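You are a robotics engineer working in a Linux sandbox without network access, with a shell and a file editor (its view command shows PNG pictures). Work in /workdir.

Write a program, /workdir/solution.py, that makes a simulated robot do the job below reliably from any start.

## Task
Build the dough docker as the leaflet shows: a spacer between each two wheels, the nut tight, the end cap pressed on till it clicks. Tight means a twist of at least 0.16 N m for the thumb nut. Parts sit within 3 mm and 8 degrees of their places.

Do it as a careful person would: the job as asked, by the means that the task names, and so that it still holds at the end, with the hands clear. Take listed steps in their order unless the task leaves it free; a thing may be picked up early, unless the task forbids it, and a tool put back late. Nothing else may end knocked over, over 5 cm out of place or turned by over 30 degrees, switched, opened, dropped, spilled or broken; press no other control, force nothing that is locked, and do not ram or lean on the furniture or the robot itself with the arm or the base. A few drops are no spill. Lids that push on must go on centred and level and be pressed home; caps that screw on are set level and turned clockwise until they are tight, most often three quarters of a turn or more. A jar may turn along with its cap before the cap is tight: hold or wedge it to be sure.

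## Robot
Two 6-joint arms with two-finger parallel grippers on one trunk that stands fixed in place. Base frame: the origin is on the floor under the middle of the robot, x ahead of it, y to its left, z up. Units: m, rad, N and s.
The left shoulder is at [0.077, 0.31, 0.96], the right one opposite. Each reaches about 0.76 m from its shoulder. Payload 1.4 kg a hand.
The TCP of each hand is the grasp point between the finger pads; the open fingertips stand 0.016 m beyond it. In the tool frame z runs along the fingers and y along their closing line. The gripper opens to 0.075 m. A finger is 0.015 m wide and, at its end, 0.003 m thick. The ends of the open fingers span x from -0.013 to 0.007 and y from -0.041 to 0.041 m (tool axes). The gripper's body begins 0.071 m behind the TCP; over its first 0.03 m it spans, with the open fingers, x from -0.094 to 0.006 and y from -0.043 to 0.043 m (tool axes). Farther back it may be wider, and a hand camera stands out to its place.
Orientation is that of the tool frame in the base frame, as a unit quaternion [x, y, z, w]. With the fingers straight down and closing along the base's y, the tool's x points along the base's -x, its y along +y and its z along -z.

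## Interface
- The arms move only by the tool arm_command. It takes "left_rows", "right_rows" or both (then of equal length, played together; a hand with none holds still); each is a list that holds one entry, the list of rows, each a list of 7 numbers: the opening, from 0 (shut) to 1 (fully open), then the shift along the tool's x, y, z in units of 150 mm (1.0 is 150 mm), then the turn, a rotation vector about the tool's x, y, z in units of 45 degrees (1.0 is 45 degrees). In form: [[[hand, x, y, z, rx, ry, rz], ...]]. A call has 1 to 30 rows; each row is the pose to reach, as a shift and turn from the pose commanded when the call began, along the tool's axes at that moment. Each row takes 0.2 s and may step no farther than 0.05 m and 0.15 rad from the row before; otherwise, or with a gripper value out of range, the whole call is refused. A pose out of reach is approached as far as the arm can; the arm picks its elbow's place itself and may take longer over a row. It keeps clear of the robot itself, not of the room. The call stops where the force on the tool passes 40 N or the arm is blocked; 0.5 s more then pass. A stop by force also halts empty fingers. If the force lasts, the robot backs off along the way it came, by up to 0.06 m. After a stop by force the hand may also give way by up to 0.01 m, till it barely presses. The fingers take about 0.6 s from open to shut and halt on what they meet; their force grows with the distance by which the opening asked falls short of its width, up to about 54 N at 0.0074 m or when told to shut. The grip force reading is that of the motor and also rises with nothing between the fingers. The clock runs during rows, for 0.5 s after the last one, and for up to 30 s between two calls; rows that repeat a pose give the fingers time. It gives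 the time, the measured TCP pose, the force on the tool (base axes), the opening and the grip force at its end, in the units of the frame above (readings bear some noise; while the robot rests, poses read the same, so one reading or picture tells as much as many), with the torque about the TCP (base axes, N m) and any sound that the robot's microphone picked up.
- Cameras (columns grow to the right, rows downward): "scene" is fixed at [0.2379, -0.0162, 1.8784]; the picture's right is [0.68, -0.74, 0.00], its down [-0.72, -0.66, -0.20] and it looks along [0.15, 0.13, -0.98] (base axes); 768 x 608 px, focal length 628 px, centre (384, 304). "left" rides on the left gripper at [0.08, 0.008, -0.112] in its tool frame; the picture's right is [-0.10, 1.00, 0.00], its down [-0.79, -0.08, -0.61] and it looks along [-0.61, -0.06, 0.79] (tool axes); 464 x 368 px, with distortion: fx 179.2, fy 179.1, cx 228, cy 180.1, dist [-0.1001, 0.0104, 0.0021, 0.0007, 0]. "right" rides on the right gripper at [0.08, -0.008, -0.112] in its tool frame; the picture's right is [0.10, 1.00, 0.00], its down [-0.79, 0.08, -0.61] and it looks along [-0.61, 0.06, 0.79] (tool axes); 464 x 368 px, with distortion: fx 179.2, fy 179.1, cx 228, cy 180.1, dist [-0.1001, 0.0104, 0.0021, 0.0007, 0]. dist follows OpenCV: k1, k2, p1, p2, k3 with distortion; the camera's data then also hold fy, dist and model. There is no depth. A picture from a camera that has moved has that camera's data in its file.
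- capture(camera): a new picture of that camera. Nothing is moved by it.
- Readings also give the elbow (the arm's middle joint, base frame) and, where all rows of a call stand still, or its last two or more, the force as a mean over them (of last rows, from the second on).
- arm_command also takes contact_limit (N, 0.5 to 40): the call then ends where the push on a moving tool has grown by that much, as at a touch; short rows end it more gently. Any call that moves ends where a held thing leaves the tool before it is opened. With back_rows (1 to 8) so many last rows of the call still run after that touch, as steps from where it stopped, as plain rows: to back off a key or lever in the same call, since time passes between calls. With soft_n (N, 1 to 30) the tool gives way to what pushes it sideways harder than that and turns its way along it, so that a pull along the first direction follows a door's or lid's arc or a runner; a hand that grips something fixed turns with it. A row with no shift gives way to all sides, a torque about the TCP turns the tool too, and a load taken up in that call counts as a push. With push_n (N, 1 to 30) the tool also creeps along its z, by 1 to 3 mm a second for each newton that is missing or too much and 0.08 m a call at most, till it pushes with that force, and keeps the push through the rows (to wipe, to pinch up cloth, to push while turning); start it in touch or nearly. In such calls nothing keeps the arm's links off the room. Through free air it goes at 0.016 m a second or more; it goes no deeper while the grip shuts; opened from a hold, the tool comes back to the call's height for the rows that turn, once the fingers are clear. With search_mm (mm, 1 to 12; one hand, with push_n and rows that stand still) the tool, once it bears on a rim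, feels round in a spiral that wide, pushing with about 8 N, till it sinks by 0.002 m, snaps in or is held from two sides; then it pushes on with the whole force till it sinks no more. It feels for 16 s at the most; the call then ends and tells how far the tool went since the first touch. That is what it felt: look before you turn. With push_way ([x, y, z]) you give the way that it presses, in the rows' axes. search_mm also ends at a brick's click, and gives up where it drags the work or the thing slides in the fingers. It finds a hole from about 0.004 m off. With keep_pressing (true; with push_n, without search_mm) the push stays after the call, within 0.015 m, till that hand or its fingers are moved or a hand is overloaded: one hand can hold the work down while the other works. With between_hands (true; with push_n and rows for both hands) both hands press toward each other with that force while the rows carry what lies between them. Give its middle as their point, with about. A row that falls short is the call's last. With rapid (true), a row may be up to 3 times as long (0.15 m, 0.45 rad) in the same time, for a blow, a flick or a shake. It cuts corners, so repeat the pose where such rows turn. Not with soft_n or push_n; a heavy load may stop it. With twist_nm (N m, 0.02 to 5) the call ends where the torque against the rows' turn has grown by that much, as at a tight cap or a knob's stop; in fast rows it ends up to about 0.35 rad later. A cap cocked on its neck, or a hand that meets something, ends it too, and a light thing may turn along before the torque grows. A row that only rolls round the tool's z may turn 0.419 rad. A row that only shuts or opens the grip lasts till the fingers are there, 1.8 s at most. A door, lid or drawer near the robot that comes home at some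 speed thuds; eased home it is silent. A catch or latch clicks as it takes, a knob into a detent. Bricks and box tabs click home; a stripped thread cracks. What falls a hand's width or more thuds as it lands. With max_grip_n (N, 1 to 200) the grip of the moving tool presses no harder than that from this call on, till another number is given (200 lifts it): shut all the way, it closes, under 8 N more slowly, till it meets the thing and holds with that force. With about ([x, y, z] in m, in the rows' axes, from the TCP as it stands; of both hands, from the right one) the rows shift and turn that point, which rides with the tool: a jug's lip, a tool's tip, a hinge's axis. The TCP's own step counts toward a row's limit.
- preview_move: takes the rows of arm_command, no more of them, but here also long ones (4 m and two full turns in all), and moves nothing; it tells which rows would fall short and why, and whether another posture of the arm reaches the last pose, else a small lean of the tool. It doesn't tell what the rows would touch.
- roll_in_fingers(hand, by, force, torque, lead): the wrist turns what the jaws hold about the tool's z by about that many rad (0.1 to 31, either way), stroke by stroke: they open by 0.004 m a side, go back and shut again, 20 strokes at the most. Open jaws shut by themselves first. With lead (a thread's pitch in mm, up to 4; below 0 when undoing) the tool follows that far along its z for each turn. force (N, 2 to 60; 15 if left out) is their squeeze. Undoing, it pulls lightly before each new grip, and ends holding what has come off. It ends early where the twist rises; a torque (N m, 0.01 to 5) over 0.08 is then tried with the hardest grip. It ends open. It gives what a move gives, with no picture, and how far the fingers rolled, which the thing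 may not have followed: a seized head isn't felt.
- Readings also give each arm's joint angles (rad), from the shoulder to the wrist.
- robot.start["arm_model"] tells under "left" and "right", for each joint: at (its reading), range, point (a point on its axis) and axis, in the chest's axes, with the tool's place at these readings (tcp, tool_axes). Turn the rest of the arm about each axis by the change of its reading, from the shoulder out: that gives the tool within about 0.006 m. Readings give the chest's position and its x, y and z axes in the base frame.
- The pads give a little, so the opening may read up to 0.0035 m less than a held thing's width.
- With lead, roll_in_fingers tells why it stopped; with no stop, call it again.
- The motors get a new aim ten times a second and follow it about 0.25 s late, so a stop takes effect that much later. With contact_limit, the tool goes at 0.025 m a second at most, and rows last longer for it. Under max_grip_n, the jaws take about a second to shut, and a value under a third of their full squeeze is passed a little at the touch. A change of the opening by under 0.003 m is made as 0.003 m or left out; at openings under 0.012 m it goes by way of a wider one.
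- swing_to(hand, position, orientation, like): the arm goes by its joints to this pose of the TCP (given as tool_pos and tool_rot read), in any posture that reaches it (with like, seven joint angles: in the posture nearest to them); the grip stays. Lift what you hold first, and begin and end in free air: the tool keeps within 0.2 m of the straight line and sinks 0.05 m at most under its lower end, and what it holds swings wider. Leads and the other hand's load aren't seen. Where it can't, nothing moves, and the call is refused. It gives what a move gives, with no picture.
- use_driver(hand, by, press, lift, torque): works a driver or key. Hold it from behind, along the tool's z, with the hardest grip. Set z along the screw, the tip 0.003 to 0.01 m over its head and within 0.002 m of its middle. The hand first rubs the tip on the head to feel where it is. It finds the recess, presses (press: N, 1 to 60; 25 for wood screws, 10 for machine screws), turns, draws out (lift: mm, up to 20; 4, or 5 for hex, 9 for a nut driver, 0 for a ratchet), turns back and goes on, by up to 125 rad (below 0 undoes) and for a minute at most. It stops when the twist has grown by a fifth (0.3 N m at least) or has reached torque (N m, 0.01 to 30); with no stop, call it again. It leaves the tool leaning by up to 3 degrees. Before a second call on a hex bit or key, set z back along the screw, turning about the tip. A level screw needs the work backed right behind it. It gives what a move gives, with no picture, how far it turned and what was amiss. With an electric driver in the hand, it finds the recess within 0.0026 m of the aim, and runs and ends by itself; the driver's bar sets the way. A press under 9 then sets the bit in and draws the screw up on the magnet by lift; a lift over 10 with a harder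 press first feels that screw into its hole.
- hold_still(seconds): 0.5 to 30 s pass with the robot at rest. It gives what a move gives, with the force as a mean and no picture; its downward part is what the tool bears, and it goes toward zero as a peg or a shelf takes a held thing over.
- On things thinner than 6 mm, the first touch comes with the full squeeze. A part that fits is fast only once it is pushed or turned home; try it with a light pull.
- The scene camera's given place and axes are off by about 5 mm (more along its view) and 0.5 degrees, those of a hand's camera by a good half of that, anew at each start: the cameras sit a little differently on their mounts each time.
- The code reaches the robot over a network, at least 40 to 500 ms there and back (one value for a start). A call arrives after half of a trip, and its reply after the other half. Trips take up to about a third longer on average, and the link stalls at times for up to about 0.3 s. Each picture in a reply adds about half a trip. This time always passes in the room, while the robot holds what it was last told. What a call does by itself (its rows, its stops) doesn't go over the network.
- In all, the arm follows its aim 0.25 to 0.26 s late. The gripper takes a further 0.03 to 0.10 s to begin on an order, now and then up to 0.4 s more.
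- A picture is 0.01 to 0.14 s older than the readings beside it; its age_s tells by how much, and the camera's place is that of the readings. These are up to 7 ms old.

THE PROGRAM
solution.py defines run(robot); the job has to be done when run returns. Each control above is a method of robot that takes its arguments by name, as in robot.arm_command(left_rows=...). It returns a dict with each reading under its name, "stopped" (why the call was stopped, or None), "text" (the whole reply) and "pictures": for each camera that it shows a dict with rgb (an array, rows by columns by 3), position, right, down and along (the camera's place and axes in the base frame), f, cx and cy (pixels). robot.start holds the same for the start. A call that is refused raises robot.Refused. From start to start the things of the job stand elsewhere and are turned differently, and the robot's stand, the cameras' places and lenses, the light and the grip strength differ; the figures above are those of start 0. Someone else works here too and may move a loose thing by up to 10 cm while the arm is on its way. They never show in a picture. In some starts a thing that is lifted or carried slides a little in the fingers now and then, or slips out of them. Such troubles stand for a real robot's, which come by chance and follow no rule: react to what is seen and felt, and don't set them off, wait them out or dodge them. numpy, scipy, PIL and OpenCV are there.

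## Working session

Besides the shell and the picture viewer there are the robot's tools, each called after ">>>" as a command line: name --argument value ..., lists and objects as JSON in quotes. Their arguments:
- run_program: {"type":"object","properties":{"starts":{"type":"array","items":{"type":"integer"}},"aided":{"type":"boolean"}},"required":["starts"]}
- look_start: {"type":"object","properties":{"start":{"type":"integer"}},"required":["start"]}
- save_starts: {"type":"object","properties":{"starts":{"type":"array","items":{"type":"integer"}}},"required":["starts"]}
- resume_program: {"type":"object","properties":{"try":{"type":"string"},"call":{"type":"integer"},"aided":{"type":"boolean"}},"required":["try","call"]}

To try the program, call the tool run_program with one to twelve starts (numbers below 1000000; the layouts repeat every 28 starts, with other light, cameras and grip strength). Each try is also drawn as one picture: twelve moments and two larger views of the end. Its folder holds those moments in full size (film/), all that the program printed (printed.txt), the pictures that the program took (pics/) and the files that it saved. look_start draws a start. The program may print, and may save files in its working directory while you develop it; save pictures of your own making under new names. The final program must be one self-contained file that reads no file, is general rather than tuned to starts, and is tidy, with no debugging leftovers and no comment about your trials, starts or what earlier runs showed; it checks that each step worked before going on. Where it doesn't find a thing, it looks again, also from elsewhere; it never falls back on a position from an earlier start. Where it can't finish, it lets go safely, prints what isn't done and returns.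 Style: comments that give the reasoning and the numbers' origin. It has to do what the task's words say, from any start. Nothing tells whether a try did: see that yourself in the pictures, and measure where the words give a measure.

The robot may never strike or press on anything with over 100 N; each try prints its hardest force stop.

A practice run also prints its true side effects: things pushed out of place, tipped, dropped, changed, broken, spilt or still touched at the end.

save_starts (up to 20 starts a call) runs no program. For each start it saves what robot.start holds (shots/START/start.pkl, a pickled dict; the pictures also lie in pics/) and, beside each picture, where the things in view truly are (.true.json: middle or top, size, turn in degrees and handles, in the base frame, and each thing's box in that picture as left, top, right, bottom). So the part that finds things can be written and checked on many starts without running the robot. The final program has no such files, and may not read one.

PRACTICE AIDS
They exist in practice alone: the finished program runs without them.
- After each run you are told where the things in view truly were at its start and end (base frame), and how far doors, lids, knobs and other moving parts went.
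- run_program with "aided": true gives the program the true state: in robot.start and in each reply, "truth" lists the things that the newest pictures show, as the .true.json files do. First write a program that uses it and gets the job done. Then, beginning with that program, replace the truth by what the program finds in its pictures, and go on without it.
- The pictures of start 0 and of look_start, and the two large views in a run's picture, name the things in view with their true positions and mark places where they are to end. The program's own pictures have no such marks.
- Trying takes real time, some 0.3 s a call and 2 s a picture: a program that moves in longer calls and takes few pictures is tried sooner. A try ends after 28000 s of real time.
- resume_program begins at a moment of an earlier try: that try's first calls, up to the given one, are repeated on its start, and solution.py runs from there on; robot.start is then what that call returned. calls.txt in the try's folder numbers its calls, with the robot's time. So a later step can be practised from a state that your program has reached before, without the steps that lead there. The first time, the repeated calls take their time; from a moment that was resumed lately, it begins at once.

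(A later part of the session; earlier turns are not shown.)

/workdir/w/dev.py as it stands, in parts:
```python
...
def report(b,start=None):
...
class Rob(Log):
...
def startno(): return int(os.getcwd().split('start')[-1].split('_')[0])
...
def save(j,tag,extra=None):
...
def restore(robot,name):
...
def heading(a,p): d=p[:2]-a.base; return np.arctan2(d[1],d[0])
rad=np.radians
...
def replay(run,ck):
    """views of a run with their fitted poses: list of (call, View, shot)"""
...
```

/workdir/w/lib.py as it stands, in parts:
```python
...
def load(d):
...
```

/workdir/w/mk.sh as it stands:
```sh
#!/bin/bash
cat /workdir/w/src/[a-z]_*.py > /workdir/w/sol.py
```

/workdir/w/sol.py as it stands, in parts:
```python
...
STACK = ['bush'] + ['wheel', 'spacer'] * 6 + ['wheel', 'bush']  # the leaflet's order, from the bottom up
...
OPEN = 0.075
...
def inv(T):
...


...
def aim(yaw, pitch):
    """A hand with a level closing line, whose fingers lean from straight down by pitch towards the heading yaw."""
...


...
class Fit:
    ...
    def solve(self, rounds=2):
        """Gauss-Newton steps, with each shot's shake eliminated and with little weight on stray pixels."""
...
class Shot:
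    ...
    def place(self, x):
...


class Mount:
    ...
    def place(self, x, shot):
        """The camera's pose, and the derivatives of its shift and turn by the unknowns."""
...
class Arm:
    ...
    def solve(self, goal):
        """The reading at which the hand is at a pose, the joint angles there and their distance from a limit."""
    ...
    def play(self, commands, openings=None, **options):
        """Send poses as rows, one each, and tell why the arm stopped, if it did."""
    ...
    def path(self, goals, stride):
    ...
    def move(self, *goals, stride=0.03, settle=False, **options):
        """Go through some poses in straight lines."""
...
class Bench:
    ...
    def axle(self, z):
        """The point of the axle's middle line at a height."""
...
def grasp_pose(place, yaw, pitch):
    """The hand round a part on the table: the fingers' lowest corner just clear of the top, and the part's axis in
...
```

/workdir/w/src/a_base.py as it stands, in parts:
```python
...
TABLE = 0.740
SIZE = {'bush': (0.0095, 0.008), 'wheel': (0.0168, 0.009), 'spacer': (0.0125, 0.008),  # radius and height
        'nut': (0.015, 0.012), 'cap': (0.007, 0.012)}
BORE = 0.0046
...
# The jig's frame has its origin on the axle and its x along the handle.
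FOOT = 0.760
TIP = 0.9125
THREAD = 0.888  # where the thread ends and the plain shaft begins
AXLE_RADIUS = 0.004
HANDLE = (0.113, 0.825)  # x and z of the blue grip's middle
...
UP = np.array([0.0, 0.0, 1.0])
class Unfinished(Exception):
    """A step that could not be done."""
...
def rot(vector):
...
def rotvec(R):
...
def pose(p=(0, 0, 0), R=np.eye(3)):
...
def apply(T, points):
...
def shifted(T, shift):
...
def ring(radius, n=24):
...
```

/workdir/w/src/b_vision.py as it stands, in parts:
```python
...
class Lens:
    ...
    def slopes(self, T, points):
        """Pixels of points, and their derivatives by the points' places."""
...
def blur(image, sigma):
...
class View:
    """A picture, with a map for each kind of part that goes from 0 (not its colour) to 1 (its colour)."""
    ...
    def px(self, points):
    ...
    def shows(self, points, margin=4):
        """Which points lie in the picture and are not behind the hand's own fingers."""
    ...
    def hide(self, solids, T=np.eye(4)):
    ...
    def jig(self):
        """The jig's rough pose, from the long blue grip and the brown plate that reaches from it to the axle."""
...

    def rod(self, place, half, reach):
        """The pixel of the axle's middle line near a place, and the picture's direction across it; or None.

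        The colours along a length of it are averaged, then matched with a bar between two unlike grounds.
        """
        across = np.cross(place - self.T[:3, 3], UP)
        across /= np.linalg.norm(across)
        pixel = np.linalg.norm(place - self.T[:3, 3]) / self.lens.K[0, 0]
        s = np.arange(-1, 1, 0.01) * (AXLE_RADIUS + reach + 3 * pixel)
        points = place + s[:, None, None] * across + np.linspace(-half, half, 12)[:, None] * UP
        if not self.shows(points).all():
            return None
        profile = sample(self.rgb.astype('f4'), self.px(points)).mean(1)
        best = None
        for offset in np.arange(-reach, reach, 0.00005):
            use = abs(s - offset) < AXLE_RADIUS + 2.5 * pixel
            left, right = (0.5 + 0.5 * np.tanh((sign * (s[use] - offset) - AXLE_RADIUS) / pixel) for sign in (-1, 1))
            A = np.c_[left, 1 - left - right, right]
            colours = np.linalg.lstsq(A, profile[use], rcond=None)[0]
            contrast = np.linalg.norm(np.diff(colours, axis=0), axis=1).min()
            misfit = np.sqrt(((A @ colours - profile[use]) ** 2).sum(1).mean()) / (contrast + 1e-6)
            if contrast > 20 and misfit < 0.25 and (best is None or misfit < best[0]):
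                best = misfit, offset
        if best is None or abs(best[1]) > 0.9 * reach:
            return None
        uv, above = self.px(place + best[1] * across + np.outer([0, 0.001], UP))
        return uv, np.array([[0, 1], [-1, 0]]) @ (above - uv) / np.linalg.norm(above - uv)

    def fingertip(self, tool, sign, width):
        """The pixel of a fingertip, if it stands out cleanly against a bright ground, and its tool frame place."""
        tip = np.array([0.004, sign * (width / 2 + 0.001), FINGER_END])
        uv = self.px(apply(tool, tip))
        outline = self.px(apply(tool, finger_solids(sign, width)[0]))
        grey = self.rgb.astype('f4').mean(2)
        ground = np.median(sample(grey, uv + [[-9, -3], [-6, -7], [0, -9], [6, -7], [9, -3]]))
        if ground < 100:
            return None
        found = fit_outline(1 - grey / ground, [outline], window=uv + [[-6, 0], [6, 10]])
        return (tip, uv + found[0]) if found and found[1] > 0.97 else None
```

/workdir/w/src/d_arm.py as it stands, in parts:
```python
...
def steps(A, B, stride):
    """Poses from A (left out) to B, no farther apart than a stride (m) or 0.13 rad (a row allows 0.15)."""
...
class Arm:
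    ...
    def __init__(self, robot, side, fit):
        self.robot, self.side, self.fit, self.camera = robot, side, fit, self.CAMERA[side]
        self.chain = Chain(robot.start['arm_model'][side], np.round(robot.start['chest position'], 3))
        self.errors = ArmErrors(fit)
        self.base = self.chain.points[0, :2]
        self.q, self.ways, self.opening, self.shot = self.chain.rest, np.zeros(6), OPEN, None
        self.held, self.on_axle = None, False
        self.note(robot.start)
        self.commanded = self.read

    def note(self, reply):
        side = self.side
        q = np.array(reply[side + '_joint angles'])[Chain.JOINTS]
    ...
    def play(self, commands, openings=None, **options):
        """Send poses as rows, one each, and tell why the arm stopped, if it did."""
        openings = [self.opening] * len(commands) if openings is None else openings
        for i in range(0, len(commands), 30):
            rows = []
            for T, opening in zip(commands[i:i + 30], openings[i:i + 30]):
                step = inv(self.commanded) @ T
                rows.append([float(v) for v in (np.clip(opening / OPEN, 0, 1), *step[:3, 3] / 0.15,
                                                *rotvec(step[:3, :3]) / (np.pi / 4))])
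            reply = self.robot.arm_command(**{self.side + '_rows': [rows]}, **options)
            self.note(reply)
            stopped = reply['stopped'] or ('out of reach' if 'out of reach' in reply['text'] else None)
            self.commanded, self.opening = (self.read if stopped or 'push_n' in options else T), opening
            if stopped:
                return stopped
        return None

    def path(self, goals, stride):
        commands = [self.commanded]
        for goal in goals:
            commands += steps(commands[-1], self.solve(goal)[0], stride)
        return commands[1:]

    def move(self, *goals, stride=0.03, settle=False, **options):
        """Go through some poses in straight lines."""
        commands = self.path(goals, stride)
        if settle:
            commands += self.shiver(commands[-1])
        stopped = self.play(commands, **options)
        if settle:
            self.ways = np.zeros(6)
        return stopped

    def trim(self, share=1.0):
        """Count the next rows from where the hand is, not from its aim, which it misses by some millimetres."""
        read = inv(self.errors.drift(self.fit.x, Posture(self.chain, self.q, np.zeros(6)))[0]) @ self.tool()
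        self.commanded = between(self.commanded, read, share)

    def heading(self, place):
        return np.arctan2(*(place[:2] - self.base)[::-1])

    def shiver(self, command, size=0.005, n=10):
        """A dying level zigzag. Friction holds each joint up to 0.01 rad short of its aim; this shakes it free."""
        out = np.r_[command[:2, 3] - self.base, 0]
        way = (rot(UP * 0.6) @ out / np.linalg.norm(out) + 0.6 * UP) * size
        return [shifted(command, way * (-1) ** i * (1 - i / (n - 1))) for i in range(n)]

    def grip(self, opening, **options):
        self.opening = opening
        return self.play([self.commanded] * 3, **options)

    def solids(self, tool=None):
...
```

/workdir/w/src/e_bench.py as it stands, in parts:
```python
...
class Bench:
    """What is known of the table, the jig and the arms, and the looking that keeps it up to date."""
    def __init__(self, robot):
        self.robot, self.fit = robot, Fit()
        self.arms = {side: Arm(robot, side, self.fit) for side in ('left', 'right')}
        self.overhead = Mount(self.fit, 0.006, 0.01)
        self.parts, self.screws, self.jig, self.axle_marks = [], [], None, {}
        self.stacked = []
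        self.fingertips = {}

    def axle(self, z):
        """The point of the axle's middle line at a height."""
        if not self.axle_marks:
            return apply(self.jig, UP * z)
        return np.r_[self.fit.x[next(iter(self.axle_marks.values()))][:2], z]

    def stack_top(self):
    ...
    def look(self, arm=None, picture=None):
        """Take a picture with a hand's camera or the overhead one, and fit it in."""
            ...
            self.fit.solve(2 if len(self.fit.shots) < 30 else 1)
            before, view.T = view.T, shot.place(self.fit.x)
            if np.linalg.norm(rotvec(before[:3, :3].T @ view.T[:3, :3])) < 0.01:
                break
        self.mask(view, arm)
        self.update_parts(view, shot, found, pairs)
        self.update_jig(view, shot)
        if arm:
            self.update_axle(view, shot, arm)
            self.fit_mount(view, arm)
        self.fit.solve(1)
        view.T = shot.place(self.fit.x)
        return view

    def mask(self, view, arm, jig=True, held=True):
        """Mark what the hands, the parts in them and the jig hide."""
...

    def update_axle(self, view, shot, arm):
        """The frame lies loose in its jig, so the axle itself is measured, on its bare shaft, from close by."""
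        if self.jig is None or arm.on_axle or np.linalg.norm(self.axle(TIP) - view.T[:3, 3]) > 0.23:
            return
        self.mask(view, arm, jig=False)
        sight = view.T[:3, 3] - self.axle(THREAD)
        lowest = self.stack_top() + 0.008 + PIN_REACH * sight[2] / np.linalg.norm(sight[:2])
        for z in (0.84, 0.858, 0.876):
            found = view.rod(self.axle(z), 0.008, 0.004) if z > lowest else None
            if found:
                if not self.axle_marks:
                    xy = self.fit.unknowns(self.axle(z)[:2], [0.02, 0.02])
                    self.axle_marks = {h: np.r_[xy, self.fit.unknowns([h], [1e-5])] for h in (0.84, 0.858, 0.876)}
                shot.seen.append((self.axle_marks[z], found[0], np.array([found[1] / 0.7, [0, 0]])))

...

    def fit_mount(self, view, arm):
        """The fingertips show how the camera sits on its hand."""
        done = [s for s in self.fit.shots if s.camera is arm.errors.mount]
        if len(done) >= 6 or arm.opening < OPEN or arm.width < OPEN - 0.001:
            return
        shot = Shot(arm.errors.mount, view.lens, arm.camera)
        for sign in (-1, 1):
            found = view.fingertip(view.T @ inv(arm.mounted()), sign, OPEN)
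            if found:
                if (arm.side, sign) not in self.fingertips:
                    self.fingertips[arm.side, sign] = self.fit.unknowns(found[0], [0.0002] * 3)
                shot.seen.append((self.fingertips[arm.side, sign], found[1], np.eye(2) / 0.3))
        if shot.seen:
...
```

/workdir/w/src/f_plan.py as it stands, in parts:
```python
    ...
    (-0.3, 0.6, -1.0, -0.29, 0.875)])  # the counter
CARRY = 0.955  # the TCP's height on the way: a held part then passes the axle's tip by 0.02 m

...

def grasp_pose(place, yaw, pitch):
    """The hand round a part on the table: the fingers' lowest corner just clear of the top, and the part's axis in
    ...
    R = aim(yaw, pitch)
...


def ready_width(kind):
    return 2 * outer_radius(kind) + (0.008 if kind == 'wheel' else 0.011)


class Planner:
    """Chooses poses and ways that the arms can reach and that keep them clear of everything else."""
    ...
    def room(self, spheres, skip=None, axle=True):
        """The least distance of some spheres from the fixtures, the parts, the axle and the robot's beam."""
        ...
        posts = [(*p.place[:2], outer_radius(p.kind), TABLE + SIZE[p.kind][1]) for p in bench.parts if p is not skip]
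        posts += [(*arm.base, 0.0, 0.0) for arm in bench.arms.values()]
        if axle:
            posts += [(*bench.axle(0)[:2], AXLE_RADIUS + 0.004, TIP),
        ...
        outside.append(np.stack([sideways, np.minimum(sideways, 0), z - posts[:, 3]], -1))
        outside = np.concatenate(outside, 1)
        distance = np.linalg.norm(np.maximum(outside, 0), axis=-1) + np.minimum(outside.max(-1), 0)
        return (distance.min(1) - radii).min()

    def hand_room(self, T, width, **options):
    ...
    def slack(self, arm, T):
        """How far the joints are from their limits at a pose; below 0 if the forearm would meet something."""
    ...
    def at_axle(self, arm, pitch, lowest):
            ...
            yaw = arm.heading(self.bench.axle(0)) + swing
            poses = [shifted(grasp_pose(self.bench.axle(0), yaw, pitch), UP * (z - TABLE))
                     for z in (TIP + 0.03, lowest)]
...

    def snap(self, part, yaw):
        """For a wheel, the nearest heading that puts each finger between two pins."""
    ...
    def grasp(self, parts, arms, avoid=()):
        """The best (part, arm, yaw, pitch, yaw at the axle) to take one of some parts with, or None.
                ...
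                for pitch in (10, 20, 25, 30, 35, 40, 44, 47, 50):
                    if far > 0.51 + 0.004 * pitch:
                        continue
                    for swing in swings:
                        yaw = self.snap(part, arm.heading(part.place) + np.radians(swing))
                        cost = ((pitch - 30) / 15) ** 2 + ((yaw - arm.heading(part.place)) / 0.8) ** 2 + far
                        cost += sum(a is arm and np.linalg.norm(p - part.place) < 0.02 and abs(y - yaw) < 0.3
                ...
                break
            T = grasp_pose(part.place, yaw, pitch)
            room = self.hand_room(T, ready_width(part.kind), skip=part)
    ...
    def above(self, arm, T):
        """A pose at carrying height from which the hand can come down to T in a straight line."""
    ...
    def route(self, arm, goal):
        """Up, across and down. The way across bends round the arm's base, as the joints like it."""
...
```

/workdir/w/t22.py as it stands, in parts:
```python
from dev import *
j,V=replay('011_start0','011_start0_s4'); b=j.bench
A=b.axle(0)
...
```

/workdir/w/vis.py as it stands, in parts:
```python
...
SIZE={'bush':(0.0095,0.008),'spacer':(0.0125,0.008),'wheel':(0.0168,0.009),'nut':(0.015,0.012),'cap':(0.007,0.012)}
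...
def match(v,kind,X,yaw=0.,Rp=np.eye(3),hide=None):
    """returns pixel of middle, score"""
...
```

View /workdir/w/v.jpg

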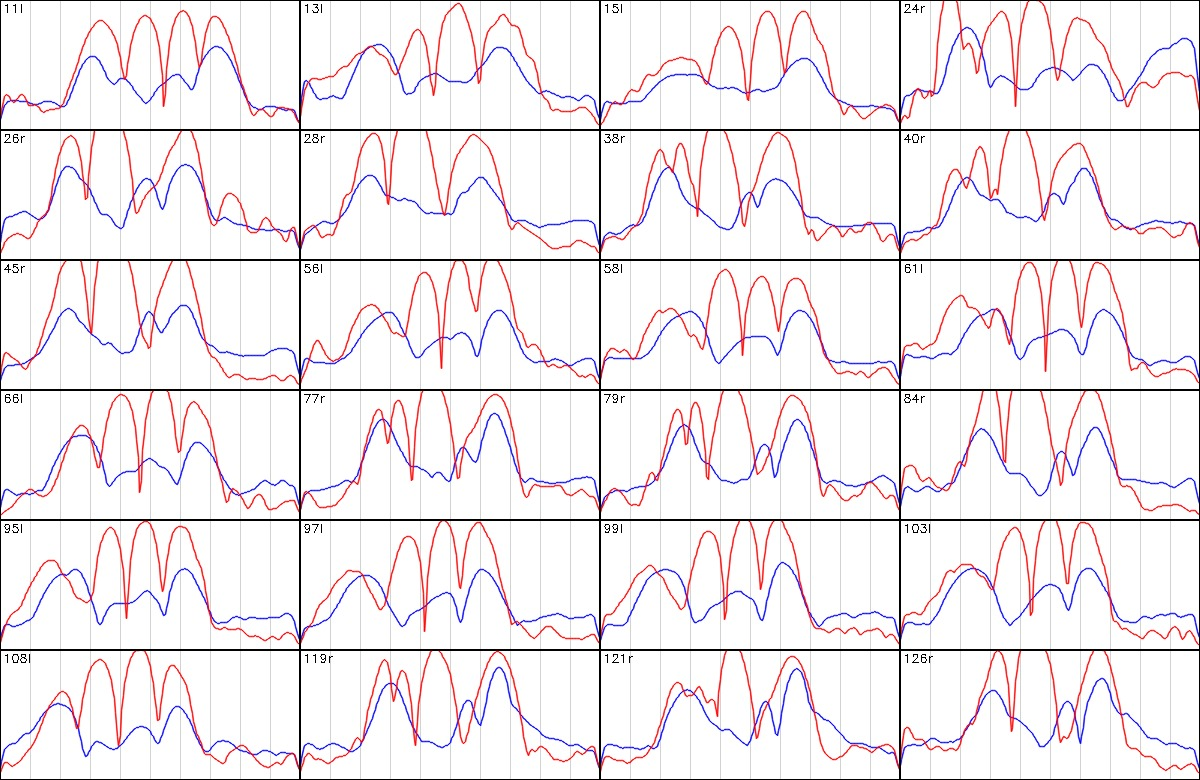

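```bash
cd /workdir/w; python - <<'E'
s=open('src/b_vision.py').read()
a=s.index("    def rod(self"); b=s.index("    def fingertip(self")
s=s[:a]+'''    def rod(self, foot, lowest, reach):
        """Measure the axle, expected within reach of a foot point: a list of (level direction, offset, spread).

        The polished rod mirrors the table and shows little but its two edges, so these are summed along its whole
        bare length. How high its duller thread seems to end tells how far away it is.
        """
        sight = foot + UP * THREAD - self.T[:3, 3]
        ahead = np.r_[sight[:2], 0] / np.linalg.norm(sight[:2])
        across = np.cross(ahead, UP)
        step, half = 0.0001, round(AXLE_RADIUS / 0.0001)
        s = np.arange(-1, 1, step / (AXLE_RADIUS + reach)) * (AXLE_RADIUS + reach)
        z = np.arange(min(lowest, THREAD - 0.008), TIP - 0.004, 2 * step)
        points = foot + s[:, None] * across + z[:, None, None] * UP
        strip = cv2.remap(self.rgb.astype('f4'), self.px(points).astype('f4'), None, cv2.INTER_CUBIC)
        free = self.shows(points[:, ::10]).all(1) & (z > lowest)
        if free.sum() < 30:
            return []
        edges = np.linalg.norm(np.gradient(cv2.GaussianBlur(strip, (0, 0), 2, sigmaY=12), axis=1), axis=2)
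        edges = np.log1p(2.5 * edges[free]).mean(0)
        pairs = np.sqrt(edges[:-2 * half] * edges[2 * half:])
        best = pairs.argmax()
        if not 3 < best < len(pairs) - 4 or pairs[best] < 0.6:
            return []
        weight = np.maximum(pairs - 0.9 * pairs[best], 0) * (abs(np.arange(len(pairs)) - best) < 12)
        found = [(across, weight @ s[half:-half] / weight.sum(), 0.0003)]
        near = abs(z - THREAD) < 0.006
        if free[near].all():
            inside = strip[:, best + half // 3:best + 2 * half - half // 3]
            change = np.linalg.norm(np.gradient(blur(inside, 2), axis=0), axis=2).mean(1)[near]
            weight = np.maximum(change - 0.6 * change.max(), 0)
            end = weight @ z[near] / weight.sum()
            if change.max() > 1 and weight @ (z[near] - end) ** 2 / weight.sum() < 0.001 ** 2:
                slope = -sight[2] / np.linalg.norm(sight[:2])
                found.append((ahead, (end - THREAD) / slope + 0.9 * AXLE_RADIUS, 0.0005 / slope))
        return found

'''+s[b:]
open('src/b_vision.py','w').write(s)
s=open('src/a_base.py').read()
s=s.replace("AXLE_RADIUS = 0.004","AXLE_RADIUS = 0.0038").replace("FOOT = 0.760","FOOT = 0.7625").replace("'cap': (0.007, 0.012)","'cap': (0.007, 0.014)").replace("'spacer': (0.0125, 0.008)","'spacer': (0.012, 0.008)")
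open('src/a_base.py','w').write(s)
E
./mk.sh; cat > t23.py <<'E'
from dev import *
def go(run,ck,tops):
    j,V=replay(run,ck); b=j.bench; A=b.axle(0); print(run,A*1000,b.jig[:2,3]*1000)
    for i,c,p,s in V:
        v=View(p,s.place(b.fit.x))
        if np.linalg.norm(v.T[:3,3]-A-UP*TIP)>0.25: continue
        top=[t for n,t in tops.items() if n<=i][-1]
        v.hide([np.r_[ring(0.02)+A+UP*0.915,ring(0.02)+A+UP*0.92]] if i in (38,40,56,58,61,77,79,95,97,99,103,119,121) else [])
        f=v.rod(A,top+0.012,0.004); g=v.rod(A,0.889,0.004); sight=v.T[:3,3]-A-UP*THREAD; slope=sight[2]/np.linalg.norm(sight[:2])
        xy=sum(n*o for n,o,_ in f)
        print(i,c[0],'slope %.2f'%slope,['%.2f'%(o*1000) for n,o,_ in f],['%.2f'%(o*1000) for n,o,_ in g],'xy',xy*1000 if len(f)==2 else '', 'az %.0f'%np.degrees(np.arctan2(-sight[1],-sight[0])))
go('011_start0','011_start0_s4',{0:0.7625,45:0.7705,66:0.7795,84:0.7875,108:0.7965,126:0.8045})
E
python t23.py
```

```text
011_start0 [526.77   1.32   0.  ] [525.     2.97]
11 l slope 0.78 ['0.27', '0.01'] ['0.53'] xy [-0.23 -0.14  0.  ] az -60
13 l slope 0.75 ['-0.75', '-0.32'] ['-0.85'] xy [-0.18  0.79  0.  ] az -10
15 l slope 0.89 ['-0.35'] ['-0.43'] xy  az -34
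24 r slope 0.80 ['-1.67', '0.44'] ['-2.51'] xy [0.21 1.71 0.  ] az 8
26 r slope 0.79 ['-1.53', '2.32'] ['-1.46'] xy [-0.13  2.78  0.  ] az 59
28 r slope 0.91 ['-1.66', '0.97'] ['-1.48'] xy [-0.15  1.91  0.  ] az 35
38 r slope 0.77 ['-1.83', '1.55'] ['-1.97'] xy [0.28 2.38 0.  ] az 34
40 r slope 0.80 ['-1.63', '1.25'] ['-1.41'] xy [0.11 2.05 0.  ] az 34
45 r slope 1.00 ['-1.61', '1.41'] ['-1.54'] xy [0.25 2.13 0.  ] az 34
56 l slope 0.78 ['-0.58', '-0.56'] ['-1.28'] xy [-0.13  0.8   0.  ] az -35
58 l slope 0.79 ['-0.51', '-0.14'] ['-1.46'] xy [0.18 0.5  0.  ] az -35
61 l slope 0.80 ['-0.15', '-0.56'] ['-2.56'] xy [-0.37  0.45  0.  ] az -35
66 l slope 0.99 ['-0.73', '0.56'] ['-0.95'] xy [0.87 0.27 0.  ] az -35
77 r slope 0.78 ['-0.81', '2.43'] ['-0.74'] xy [1.55 2.04 0.  ] az 34
79 r slope 0.80 ['-0.66', '2.25'] ['-0.79'] xy [1.47 1.82 0.  ] az 35
84 r slope 1.00 ['-0.73', '2.97'] ['-0.57'] xy [2.03 2.29 0.  ] az 35
95 l slope 0.80 ['-1.59', '1.02'] ['-2.20'] xy [1.75 0.7  0.  ] az -36
97 l slope 0.80 ['-1.79', '1.08'] ['-2.26'] xy [1.92 0.84 0.  ] az -35
99 l slope 0.81 ['-1.72', '1.10'] ['-2.24'] xy [1.89 0.77 0.  ] az -35
103 l slope 0.79 ['-1.37', '1.71'] ['-1.84'] xy [2.19 0.13 0.  ] az -35
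108 l slope 0.99 ['-2.15', '1.66'] ['-2.35'] xy [2.59 0.84 0.  ] az -34
111 r slope -0.18 [] [] xy  az 29
119 r slope 0.78 ['-0.43', '3.54'] ['-0.59'] xy [2.65 2.38 0.  ] az 35
121 r slope 0.79 ['-0.65', '4.11'] ['-1.11'] xy [3.   2.88 0.  ] az 35
126 r slope 0.98 ['-0.22', '4.03'] ['-0.05'] xy [3.18 2.49 0.  ] az 35
```

```bash
cd /workdir/w; sed -i 's/THREAD = 0.888 /THREAD = 0.8887 /' src/a_base.py; ./mk.sh; cat > ../solution.py <<'E'
import sys; sys.path.insert(0,'/workdir/w')
from dev import *
def run(robot):
    j,_=restore(robot,'011_start0_survey'); b=j.bench; a=b.arms['right']; j.busy=a
    rng=np.random.default_rng(0)
    yaw=a.heading(b.axle(0)); R=rot(UP*yaw)
    G=shifted(grasp_pose(b.axle(0),yaw,rad(30)),UP*(TIP+0.03-TABLE))
    A=a.solve(G)[0]
    def at(A,l,u,f=0): return shifted(A,R@[f,l,u])
    a.move(G)
    for name,way in (('A',[(0.006,0.012),(0.006,0.012),(0,0.012),(0,0.012),(0,0.006),(0,0)]),('B',[(0.008,0.014),(0.008,0.014),(0.004,0.009),(0,0.004),(0,0)])):
      for k in range(7):
        d=rng.uniform(-0.002,0.002,3)*[1,1,0]; C=shifted(A,d)
        a.play([at(C,l,u) for l,u in way])
        e1=(a.read-C)[:3,3]@R*1000
        a.play([at(C,0,-u) for u in (0.004,0.008,0.012,0.015)])
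        print(name,d@R*1000,e1,(a.read-at(C,0,-0.015))[:3,3]@R*1000,a.reply['t'])
E
```

```text
(no output)
```

>>> resume_program --try "011_start0" --call 28

```text
start 0: the program ran to its end; ended at 96 s after 29 calls; force stops 0; side effects: none; picture: runs/012_start0/film.png
truly, at the start (base frame, m): brass bush middle [0.339, -0.032, 0.744], turned -137.0 degrees; pin wheel middle [0.634, 0.134, 0.744], turned -91.0 degrees; blue spacer middle [0.531, -0.176, 0.744], turned -79.0 degrees; pin wheel middle [0.55, 0.184, 0.744], turned -46.0 degrees; blue spacer middle [0.462, -0.049, 0.744], turned 0.0 degrees; pin wheel middle [0.55, 0.094, 0.744], turned -24.0 degrees; blue spacer middle [0.51, -0.095, 0.744], turned -166.0 degrees; pin wheel middle [0.507, 0.28, 0.744], turned -24.0 degrees; blue spacer middle [0.414, -0.036, 0.744], turned 158.0 degrees; pin wheel middle [0.465, 0.119, 0.744], turned 20.0 degrees; blue spacer middle [0.419, -0.237, 0.744], turned 42.0 degrees; pin wheel middle [0.388, 0.205, 0.744], turned 67.0 degrees; blue spacer middle [0.469, -0.217, 0.744], turned 69.0 degrees; pin wheel middle [0.358, 0.078, 0.744], turned 65.0 degrees; brass bush middle [0.477, 0.021, 0.744], turned -34.0 degrees; thumb nut middle [0.7, -0.095, 0.746], turned 125.0 degrees
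truly, at the end (base frame, m): brass bush middle [0.339, -0.032, 0.744], turned -137.0 degrees; pin wheel middle [0.634, 0.134, 0.744], turned -91.0 degrees; blue spacer middle [0.531, -0.176, 0.744], turned -79.0 degrees; pin wheel middle [0.55, 0.184, 0.744], turned -46.0 degrees; blue spacer middle [0.462, -0.049, 0.744], turned 0.0 degrees; pin wheel middle [0.55, 0.094, 0.744], turned -24.0 degrees; blue spacer middle [0.51, -0.095, 0.744], turned -166.0 degrees; pin wheel middle [0.507, 0.28, 0.744], turned -24.0 degrees; blue spacer middle [0.414, -0.036, 0.744], turned 158.0 degrees; pin wheel middle [0.465, 0.119, 0.744], turned 20.0 degrees; blue spacer middle [0.419, -0.237, 0.744], turned 42.0 degrees; pin wheel middle [0.388, 0.205, 0.744], turned 67.0 degrees; blue spacer middle [0.469, -0.217, 0.744], turned 69.0 degrees; pin wheel middle [0.358, 0.078, 0.744], turned 65.0 degrees; brass bush middle [0.477, 0.021, 0.744], turned -34.0 degrees; thumb nut middle [0.7, -0.095, 0.746], turned 125.0 degrees
A [-0.04 -1.07  0.  ] [-0.43  1.99 -5.15] [-0.36  1.35 -3.25] 52.4
A [-0.94  2.1   0.  ] [-0.05  0.95 -5.25] [-0.39  1.16 -3.45] 55.8
A [0.86 0.54 0.  ] [-0.53  1.42 -3.95] [-0.75  0.72 -2.95] 59.2
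A [2.15 0.12 0.  ] [-0.34  1.   -3.75] [-0.6   1.17 -3.15] 62.7
A [ 0.19 -2.34  0.  ] [-0.52  1.27 -3.95] [-0.43  0.85 -2.05] 66.1
A [-0.3   1.92  0.  ] [-1.24  0.29 -5.45] [-0.91  0.43 -3.35] 69.5
A [-0.84  0.18  0.  ] [-0.2   0.4  -3.25] [-0.84  0.34 -3.05] 73.0
B [-0.89  1.39  0.  ] [-0.38  1.6  -2.75] [-0.59  0.54 -2.45] 76.2
B [ 0.14 -0.64  0.  ] [-1.23  1.14 -3.65] [-0.9   0.92 -2.25] 79.4
B [ 2.02 -0.42  0.  ] [-0.46  1.34 -3.15] [-0.74  1.28 -2.65] 82.6
B [ 0.39 -0.78  0.  ] [-0.33  1.24 -3.35] [ 0.03  1.24 -1.25] 85.8
B [ 0.8 -0.4  0. ] [-0.08  1.86 -2.45] [-0.48  0.69 -2.65] 89.1
B [0.8  1.34 0.  ] [-0.96  1.17 -3.95] [-0.87  0.75 -2.55] 92.3
B [-0.32  0.55  0.  ] [-0.71  0.97 -3.05] [-0.81  0.45 -2.55] 95.5
```

```bash
cd /workdir/w; python - <<'E'
import re
s=open('src/d_arm.py').read()
s=s.replace("""        self.note(robot.start)
        self.commanded = self.read
""","""        self.note(robot.start)
        self.commanded, self.goal, self.in_step = self.read, None, False
        # How the hand misses its aim, over the table and at the axle: a shift and a turn, outwards, sideways and up.
        self.lags = np.array([[0, 0, -0.002, 0, 0, 0], [0, 0.001, -0.002, 0, 0, 0]])
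""")
a=s.index("            stopped = reply['stopped'] or"); b=s.index("    def grip(")
s=s[:a]+'''            stopped = reply['stopped'] or ('out of reach' if 'out of reach' in reply['text'] else None)
            self.commanded, self.opening = T, opening
            if stopped or 'push_n' in options:
                self.commanded, self.in_step = self.read, False
            if stopped:
                return stopped
        return None

    def resync(self):
        """Rows count from the arm's aim, which no reading gives; a swing to where the hand is makes it known."""
        if not self.in_step:
            try:
                self.note(self.robot.swing_to(hand=self.side, position=self.read[:3, 3].tolist(),
                                              orientation=Rotation.from_matrix(self.read[:3, :3]).as_quat().tolist(),
                                              like=list(self.reply[self.side + '_joint angles'])))
                self.commanded, self.in_step = self.swung, True
            except self.robot.Refused:
                pass

    def heading(self, place):
        return np.arctan2(*(place[:2] - self.base)[::-1])

    def lag(self, goal):
        """The lag that holds near a pose, and the axes in which it counts."""
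        return self.lags[int(goal[2, 3] > 0.8)], rot(UP * self.heading(goal[:3, 3]))

    def command(self, goal):
        lag, axes = self.lag(goal)
        return self.solve(pose(goal[:3, 3] - axes @ lag[:3], rot(-axes @ lag[3:]) @ goal[:3, :3]))[0]

    def move(self, *goals, stride=0.03, **options):
        """Go through some poses in straight lines."""
        commands = [self.commanded]
        for goal in goals:
            commands += steps(commands[-1], self.command(goal), stride)
        self.goal = goals[-1]
        return self.play(commands[1:], **options)

    def miss(self, goal=None):
        """How far the hand is from a pose, or from its last goal: outwards, sideways and up."""
        goal = self.goal if goal is None else goal
        return (self.tool() - goal)[:3, 3] @ self.lag(goal)[1]

    def learn(self, sideways=1.0):
        """Allow in the next moves for what the hand has missed its goal by, in free air."""
        lag, axes = self.lag(self.goal)
        lag += np.r_[self.miss() * [1, sideways, 1], rotvec(self.tool()[:3, :3] @ self.goal[:3, :3].T) @ axes]

    def run_in(self, goal):
        """A way down to a pose from one side. Friction then always holds the joints back alike, to 0.4 mm."""
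        axes = self.lag(goal)[1]
        return [shifted(goal, axes @ [0, side, up]) for side, up in
                ((0.008, 0.016), (0.008, 0.014), (0.004, 0.009), (0, 0.004), (0, 0))]

'''+s[b:]
s=s.replace("""            try:
                self.note(self.robot.swing_to(hand=self.side, position=self.read[:3, 3].tolist(),
                                              orientation=Rotation.from_matrix(self.read[:3, :3]).as_quat().tolist(),
                                              like=list(self.reply[self.side + '_joint angles'])))
                self.commanded, self.in_step = self.swung, True
""","""            here = self.read
            try:
                self.note(self.robot.swing_to(hand=self.side, position=here[:3, 3].tolist(),
                                              orientation=Rotation.from_matrix(here[:3, :3]).as_quat().tolist(),
                                              like=[float(a) for a in self.reply[self.side + '_joint angles']]))
                self.commanded, self.in_step = here, True
""")
open('src/d_arm.py','w').write(s)

s=open('src/e_bench.py').read()
s=s.replace("self.parts, self.screws, self.jig, self.axle_marks = [], [], None, {}","self.parts, self.screws, self.jig = [], [], None\n        self.foot, self.foot_cov = None, np.eye(2) * 0.003 ** 2  # where the axle stands")
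s=s.replace("""        if not self.axle_marks:
            return apply(self.jig, UP * z)
        return np.r_[self.fit.x[next(iter(self.axle_marks.values()))][:2], z]
""","""        return np.r_[self.jig[:2, 3] if self.foot is None else self.foot, z]
""")
s=s.replace("""            self.update_axle(view, shot, arm)
            self.fit_mount(view, arm)
        self.fit.solve(1)
        view.T = shot.place(self.fit.x)
""","""            self.fit_mount(view, arm)
        self.fit.solve(1)
        view.T = shot.place(self.fit.x)
        if arm:
            self.update_axle(view, arm)
""")
a=s.index("    def update_axle("); b=s.index("    def fit_mount(")
s=s[:a]+'''    def update_axle(self, view, arm):
        """The frame lies loose in its jig and creeps when it is touched, so the axle is followed from close by."""
        if self.jig is None or arm.on_axle or np.linalg.norm(self.axle(TIP) - view.T[:3, 3]) > 0.21:
            return
        self.mask(view, arm, jig=False)
        self.unsettle(0.0002)
        start = self.axle(0)
        reach = np.clip(3.5 * np.sqrt(self.foot_cov.trace()), 0.002, 0.005)
        for way, offset, spread in view.rod(start, self.stack_top() + 0.006, reach):
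            way, surprise = way[:2], offset - way @ (self.axle(0) - start)
            variance = way @ self.foot_cov @ way + spread ** 2
            log('   rod', '%.2f of %.2f' % (surprise * 1000, variance ** 0.5 * 1000))
            if surprise ** 2 > 16 * variance:
                self.unsettle(0.001)
                continue
            gain = self.foot_cov @ way / variance
            self.foot = self.axle(0)[:2] + gain * surprise
            self.foot_cov = self.foot_cov - np.outer(gain, gain) * variance

    def unsettle(self, by=0.001):
        """Allow for the frame having shifted since it was last seen."""
        self.foot_cov = self.foot_cov + np.eye(2) * by ** 2

'''+s[b:]
open('src/e_bench.py','w').write(s)

s=open('src/f_plan.py').read()
a=s.index("def grasp_pose("); b=s.index("def ready_width")
s=s[:a]+'''def grasp_pose(kind, place, yaw, pitch):
    """The hand round a part that lies on the table at a place. Pitched fingers meet it with a corner of their ends."""
    R, corner = aim(yaw, pitch), np.array([0.007, 0, 0.014])
    if kind == 'wheel':
        # The corner rests in the notch between two pins, 3.3 mm in radius and 5.3 mm either side of the middle.
        end, back = np.array([np.sin(pitch), -np.cos(pitch)]), np.array([-np.cos(pitch), -np.sin(pitch)])
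        ahead, up = (end @ [0.0053, 0.0045] - 0.0033) * end + (back @ [-0.0053, 0.0045] - 0.0033) * back
    else:
        # The part's axis crosses the pads just above the corner, which is rounded and barely clears the table.
        ahead, up = 0.007 * pitch - 0.008, 0.0003 + max(0, 0.002 * np.cos(pitch) - 0.003 * np.sin(pitch))
    return pose(np.r_[place[:2], TABLE] + rot(UP * yaw) @ [ahead, 0, up] - R @ corner, R)


'''+s[b:]
s=s.replace("shifted(grasp_pose(self.bench.axle(0), yaw, pitch), UP * (z - TABLE))","shifted(grasp_pose('spacer', self.bench.axle(0), yaw, pitch), UP * (z - TABLE))")
s=s.replace("T = grasp_pose(part.place, yaw, pitch)","T = grasp_pose(part.kind, part.place, yaw, pitch)")
s=s.replace("""        posts += [(*arm.base, 0.0, 0.0) for arm in bench.arms.values()]
""","""        posts += [(*arm.base, 0.06, 0.98) for arm in bench.arms.values()]
""")
s=s.replace("""        outside = np.concatenate(outside, 1)
""","""        outside.append((points - [BEAM[0], 0, BEAM[1]])[:, None] - [0, 10, 0])
        outside = np.concatenate(outside, 1)
""")
s=s.replace("CARRY = 0.955","BEAM = (0.15, 0.92)  # the front and the top of the beam that bears the arms, in the base frame\nCARRY = 0.955")
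s=s.replace("""                    if far > 0.51 + 0.004 * pitch:
""","""                    if far > 0.51 + 0.004 * pitch or (part.kind == 'wheel' and pitch < 20):
""")
s=s.replace("cost = ((pitch - 30) / 15) ** 2","cost = ((pitch - 34) / 15) ** 2")
open('src/f_plan.py','w').write(s)
E
cat > src/g_job.py <<'E'
# ----------------------------------------------------------------------------------------------------- the job

GRIP = 30  # N
HOVER = 0.006  # a held part waits this far over the tip


class Held:
    """A part in a hand: its pose in the tool frame, the grasp that took it and the opening that it keeps."""

    def __init__(self, kind, pose_in_tool, taken_at, width):
        self.kind, self.pose, self.taken_at, self.width = kind, pose_in_tool, taken_at, width


class Job:
    def __init__(self, robot):
        self.bench = Bench(robot)
        self.planner = Planner(self.bench)
        self.arms, self.busy = list(self.bench.arms.values()), None
        self.failed_grasps = []

    # Getting about, and looking

    def travel(self, arm, *goals):
        """Take a hand to a pose and on through some more, after the other one has made room. Tells if it got there."""
        if self.busy not in (None, arm):
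            self.park(self.busy)
        self.busy = arm
        if not arm.in_step and not arm.held:
            arm.move(self.planner.above(arm, arm.tool()))
            arm.resync()
        stopped = arm.move(*self.planner.route(arm, goals[0]), *goals[1:], stride=0.03 if arm.held else 0.04)
        if stopped:
            log('travel stopped', stopped, arm.reply['text'])
        return not stopped

    def park(self, arm):
        side = np.sign(arm.base[1])
        rest = pose([*(arm.base + [0.25, side * 0.17]), 1.0], aim(side * 0.6, 0.25))
        arm.move(*self.planner.route(arm, rest), stride=0.04)
        self.busy = None

    def survey(self):
        """Find the jig, then look at the table and the axle with each hand from the postures it will work in."""
        bench = self.bench
        bench.look(picture=bench.robot.start['pictures']['scene'])
        if bench.jig is None:
            raise Unfinished('the jig was not found')
        for arm in self.arms:
            self.park(arm)
            arm.resync()
        bench.look()
        self.arms = [arm for arm in self.arms if np.linalg.norm(bench.axle(0)[:2] - arm.base) < 0.64]
        for arm in self.arms:
            side = np.sign(arm.base[1])
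            # Short of the axle (m), over its tip (m), pitch, the hand's swing and the arm's swing outwards (degrees).
            for back, over, pitch, swing, out in ((0.2, 0.09, 15, 0, 0), (0.12, 0.06, 15, 30, 22),
                                                  (0.1, 0.05, 25, -30, 22), (0.02, 0.05, 35, -30, 0),
                                                  (0.02, 0.045, 35, 30, 0), (0.03, 0.045, 25, 0, 0)):
                ahead = rot(UP * (arm.heading(bench.axle(0)) + side * np.radians(out)))[:, 0]
                far = max(np.linalg.norm(bench.axle(0)[:2] - arm.base) - back, 0.3)
                place = np.r_[arm.base, TIP + over] + far * ahead
                for more in (0, 10, 20):
                    T = pose(place, aim(arm.heading(place) + np.radians(swing), np.radians(pitch + more)))
                    if self.planner.slack(arm, T) > 0.1 and self.planner.hand_room(T, OPEN) > 0.015:
                        self.travel(arm, T)
                        bench.look(arm)
                        break

    # Taking a part

    def follow(self, part):
        """The part as it is known now: itself, or the like one that has newly been seen close to its place."""
        near = [p for p in self.bench.parts if p.kind == part.kind and np.linalg.norm(p.place - part.place) < 0.006]
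        return near[0] if near else None

    def see_held(self, arm, view, spread, least=0.0):
        """Correct the held part's place by its picture, if it is off by some pixels at least; tells if it is seen.

        spread is how unsure the place is ahead, sideways and in height.
        """
        held, tool = arm.held, arm.tool()
        self.bench.mask(view, arm, jig=False, held=False)
        T = tool @ held.pose
        uv, score = view.match(held.kind, T)
        if score < 0.55:
            log('held unseen', score)
            return False
        expected, slope = view.lens.slopes(view.T, T[None, :3, 3])
        log('held px', uv - expected[0], 'score %.2f' % score)
        if np.linalg.norm(uv - expected[0]) >= least:
            level = rot(UP * np.arctan2(-tool[0, 1], tool[1, 1])) * spread
            A = slope[0] @ level
            shift = level @ A.T @ np.linalg.solve(A @ A.T + 0.3 ** 2 * np.eye(2), uv - expected[0])
            held.pose = inv(tool) @ shifted(T, shift)
        return True

    def pick(self, part, arm, yaw, pitch):
        """Take a part from the table; tells whether it is in the hand."""
        bench, kind, over = self.bench, part.kind, UP * 0.017
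        arm.opening = ready_width(kind)
        arm.lags[0, 1] = 0
        goal = grasp_pose(kind, part.place, yaw, pitch)
        if not self.travel(arm, shifted(goal, 2 * over), shifted(goal, 1.4 * over), shifted(goal, over)):
            return False
        for _ in range(3):
            bench.look(arm)
            part = self.follow(part)
            if part is None:
                return False
            log('over', arm.miss() * 1000)
            arm.learn()
            yaw = self.planner.snap(part, yaw)
            goal = grasp_pose(kind, part.place, yaw, pitch)
            if np.linalg.norm(arm.miss(goal)[:2]) < 0.003:
                break
            arm.move(shifted(goal, 1.6 * over), shifted(goal, over), stride=0.006)
        if arm.move(goal, stride=0.004):
            return False
        log('down', arm.miss() * 1000)
        arm.grip(0, max_grip_n=GRIP)
        bench.parts.remove(part)
        if abs(arm.width + 0.0015 - 2 * SIZE[kind][0]) > 0.0025:
            log('bad width', arm.width)
            arm.grip(ready_width(kind))
            return False
        arm.held = Held(kind, inv(arm.tool()) @ pose(part.place), goal, arm.width)
        view = bench.look(arm)
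        log('grasp off', arm.miss() * 1000, 'width %.1f' % (arm.width * 1000))
        # Flat pads only push a part sideways, but a wheel's pins also draw it towards its seat on the fingers.
        tool, place = arm.tool(), part.place.copy()
        if kind == 'wheel':
            place[:2] += 0.5 * (tool - goal)[:2, 3]
        arm.held.pose = inv(tool) @ pose(place, rot(UP * part.yaw))
        arm.held.pose[1, 3] = 0
        self.see_held(arm, view, [0.001 if kind == 'wheel' else 0.0004, 0.001, 0.0003])
        log('held', arm.held.pose[:3, 3] * 1000)
        arm.move(shifted(goal, UP * 0.025), stride=0.008)
        return True

    def holds(self, arm):
        """Whether the part is still between the fingers."""
        if arm.held and arm.width < arm.held.width - 0.003:
            log('lost', arm.width, arm.reply['text'])
            arm.held = None
        return arm.held is not None

    def put_back(self, arm):
        """Set the held part down where it was taken from."""
        goal = arm.held.taken_at
        self.travel(arm, shifted(goal, UP * 0.025))
        arm.move(goal, stride=0.004)
        arm.grip(ready_width(arm.held.kind))
        arm.held = None
        arm.move(shifted(goal, UP * 0.03), stride=0.01)
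        self.bench.look(arm)

    def take(self, kind):
        """Get a part of some kind into a hand. Gives the arm and its heading at the axle."""
        for _ in range(6):
            plan = self.planner.grasp([p for p in self.bench.parts if p.kind == kind], self.arms, self.failed_grasps)
            if plan is None:
                for arm in self.arms:
                    self.park(arm)
                self.bench.look()
                continue
            part, arm, yaw, pitch, yaw_at_axle = plan
            log('---', kind, arm.side, part.place, np.degrees([yaw, pitch, yaw_at_axle]), 't', arm.reply['t'])
            if self.pick(part, arm, yaw, pitch):
                return arm, yaw_at_axle
            self.failed_grasps.append((arm, part.place, yaw))
        raise Unfinished(f'no {kind} could be picked up')

    # Threading it on

    def over_axle(self, arm, yaw, z, offset=(0, 0)):
        """The hand's pose that has the held part level and centred on the axle, with its underside at a height."""
        held = arm.held.pose
        R = held[:3, :3].T
        R = rot(UP * (yaw - np.arctan2(-R[0, 1], R[1, 1]))) @ R
        middle = self.bench.axle(z + SIZE[arm.held.kind][1] / 2) + rot(UP * yaw) @ [*offset, 0]
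        return pose(middle - R @ held[:3, 3], R)

    def hover(self, arm, yaw, offset, arrived):
        """Bring the held part to rest just over the tip; tells whether it is still in the hand."""
        for _ in range(3):
            if not arrived:
                arm.move(*arm.run_in(self.over_axle(arm, yaw, TIP + HOVER, offset)), stride=0.01)
            if not self.holds(arm):
                return False
            view = self.bench.look(arm)
            self.see_held(arm, view, [0.0005, 0.001, 0.003], least=2.0)
            arm.learn(sideways=0.7)
            miss = arm.miss(self.over_axle(arm, yaw, TIP + HOVER, offset))
            log('hover', arm.miss() * 1000, 'off', miss * 1000, 'axle', self.bench.axle(0)[:2] * 1000)
            if abs(miss[0]) < 0.0018 and abs(miss[1]) < 0.0008 and miss[2] > 0.002 - HOVER:
                break
            arrived = False
        return True

    def thread_on(self, arm, yaw, depth):
        """Set the held part down on the tip until it sinks on by about a depth; tells whether it did.

        The arm is so soft that a part which misses presses with under 5 N and shows as a hand that stays high. What
        the pictures tell least well is how far ahead the part is, so that is what the further tries vary.
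        """
        arrived = self.travel(arm, *arm.run_in(self.over_axle(arm, yaw, TIP + HOVER)))
        for offset in np.array([(0, 0), (-1.3, 0), (1.3, 0), (0, 1), (0, -1), (-2.6, 0), (2.6, 0)]) / 1000:
            if not self.hover(arm, yaw, offset, arrived):
                return False
            arrived = False
            arm.move(self.over_axle(arm, yaw, TIP - depth, offset), stride=0.003)
            log('peck', offset * 1000, arm.miss() * 1000)
            self.bench.unsettle()
            if arm.miss()[2] < depth - 0.0035 and self.holds(arm):
                arm.on_axle, arm.offset = True, offset
                return True
            arm.move(shifted(arm.goal, UP * (depth + HOVER + 0.004)), stride=0.01)
        return False

    def slide_down(self, arm, yaw):
        """Lower a part that is on the axle as far as the hand can, let it go and come up again."""
        bench, height = self.bench, SIZE[arm.held.kind][1]
        # The tip may come up between the fingers as far as their roots; the part slides down the rest by itself.
        low = max(bench.stack_top() + 0.003, TIP - 0.054 / -arm.goal[2, 2] - height / 2)
        # The shaft is a little thicker than the thread. A part that catches on that step is eased round and over it.
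        step = max(low, THREAD - 0.008)
        arm.move(self.over_axle(arm, yaw, step, arm.offset), stride=0.006)
        log('step', arm.miss() * 1000)
        if arm.miss()[2] > 0.005:
            arm.move(*[self.over_axle(arm, yaw, step + 0.003, arm.offset + spot[:2]) for spot in ring(0.003, 6)],
                     arm.goal)
            log('eased', arm.miss() * 1000)
        if arm.miss()[2] <= 0.005 and low < step:
            arm.move(self.over_axle(arm, yaw, low, arm.offset), stride=0.008)
            log('low', arm.miss() * 1000)
        self.let_go(arm)

    def let_go(self, arm):
        arm.grip(arm.width + 0.012)
        log([l for l in arm.reply['text'].split('\n') if not l.startswith(('left', 'right', 'chest', 't:'))])
        arm.held = None
        arm.move(shifted(arm.goal, UP * (TIP + 0.035 - arm.goal[2, 3])), stride=0.02)
        arm.on_axle = False

    def add(self, kind):
        """Put the next part on the stack."""
        for _ in range(4):
            arm, yaw = self.take(kind)
            if self.thread_on(arm, yaw, 0.008):
                self.slide_down(arm, yaw)
                self.bench.stacked.append(kind)
                self.bench.look(arm)
                return
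            if arm.held:
                self.put_back(arm)
        raise Unfinished(f'a {kind} would not go on the axle')


def log(*a):
    print(*a)
E
./mk.sh; cat > ../solution.py <<'E'
import sys; sys.path.insert(0,'/workdir/w')
from dev import *
def run(robot):
    j=Job(Rob(robot)); j.survey(); report(j.bench,startno()); save(j,'survey')
    for i,kind in enumerate(STACK):
        j.add(kind); save(j,'s%d'%i)
    report(j.bench); print('cpu',time.process_time())
E
cat > t24.py <<'E'
from dev import *
import pickle
# planning dry run over all layouts with true places
LY=pickle.load(open('layouts.pkl','rb')); print(type(LY),len(LY)); k=list(LY)[0] if isinstance(LY,dict) else 0; print(LY[k])
E
python t24.py | cut -c1-600; grep -n "def truth" -A12 vis.py
```

```text
<class 'dict'> 28
(array([ 0.52, -0.  ]), np.float64(0.008759907320503491), [('bush', array([ 0.34, -0.03,  0.74])), ('wheel', array([0.63, 0.13, 0.74])), ('spacer', array([ 0.53, -0.18,  0.74])), ('wheel', array([0.55, 0.18, 0.74])), ('spacer', array([ 0.46, -0.05,  0.74])), ('wheel', array([0.55, 0.09, 0.74])), ('spacer', array([ 0.51, -0.1 ,  0.74])), ('wheel', array([0.51, 0.28, 0.74])), ('spacer', array([ 0.41, -0.04,  0.74])), ('wheel', array([0.47, 0.12, 0.74])), ('spacer', array([ 0.42, -0.24,  0.74])), ('wheel', array([0.39, 0.2 , 0.74])), ('spacer', array([ 0.47, -0.22,  0.74])), ('wheel', array([0.36
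152:def truth(s):
153-    th={}
154-    for c in('scene','left','right'):
155-        for t in json.load(open(f'/workdir/shots/{s%28}/pics/000_{c}.true.json'))['things']: th[tuple(t['centre'])]=t
156-    return [(NAMES[t['name']],np.array(t['centre']),t['yaw']) for t in th.values()]
```

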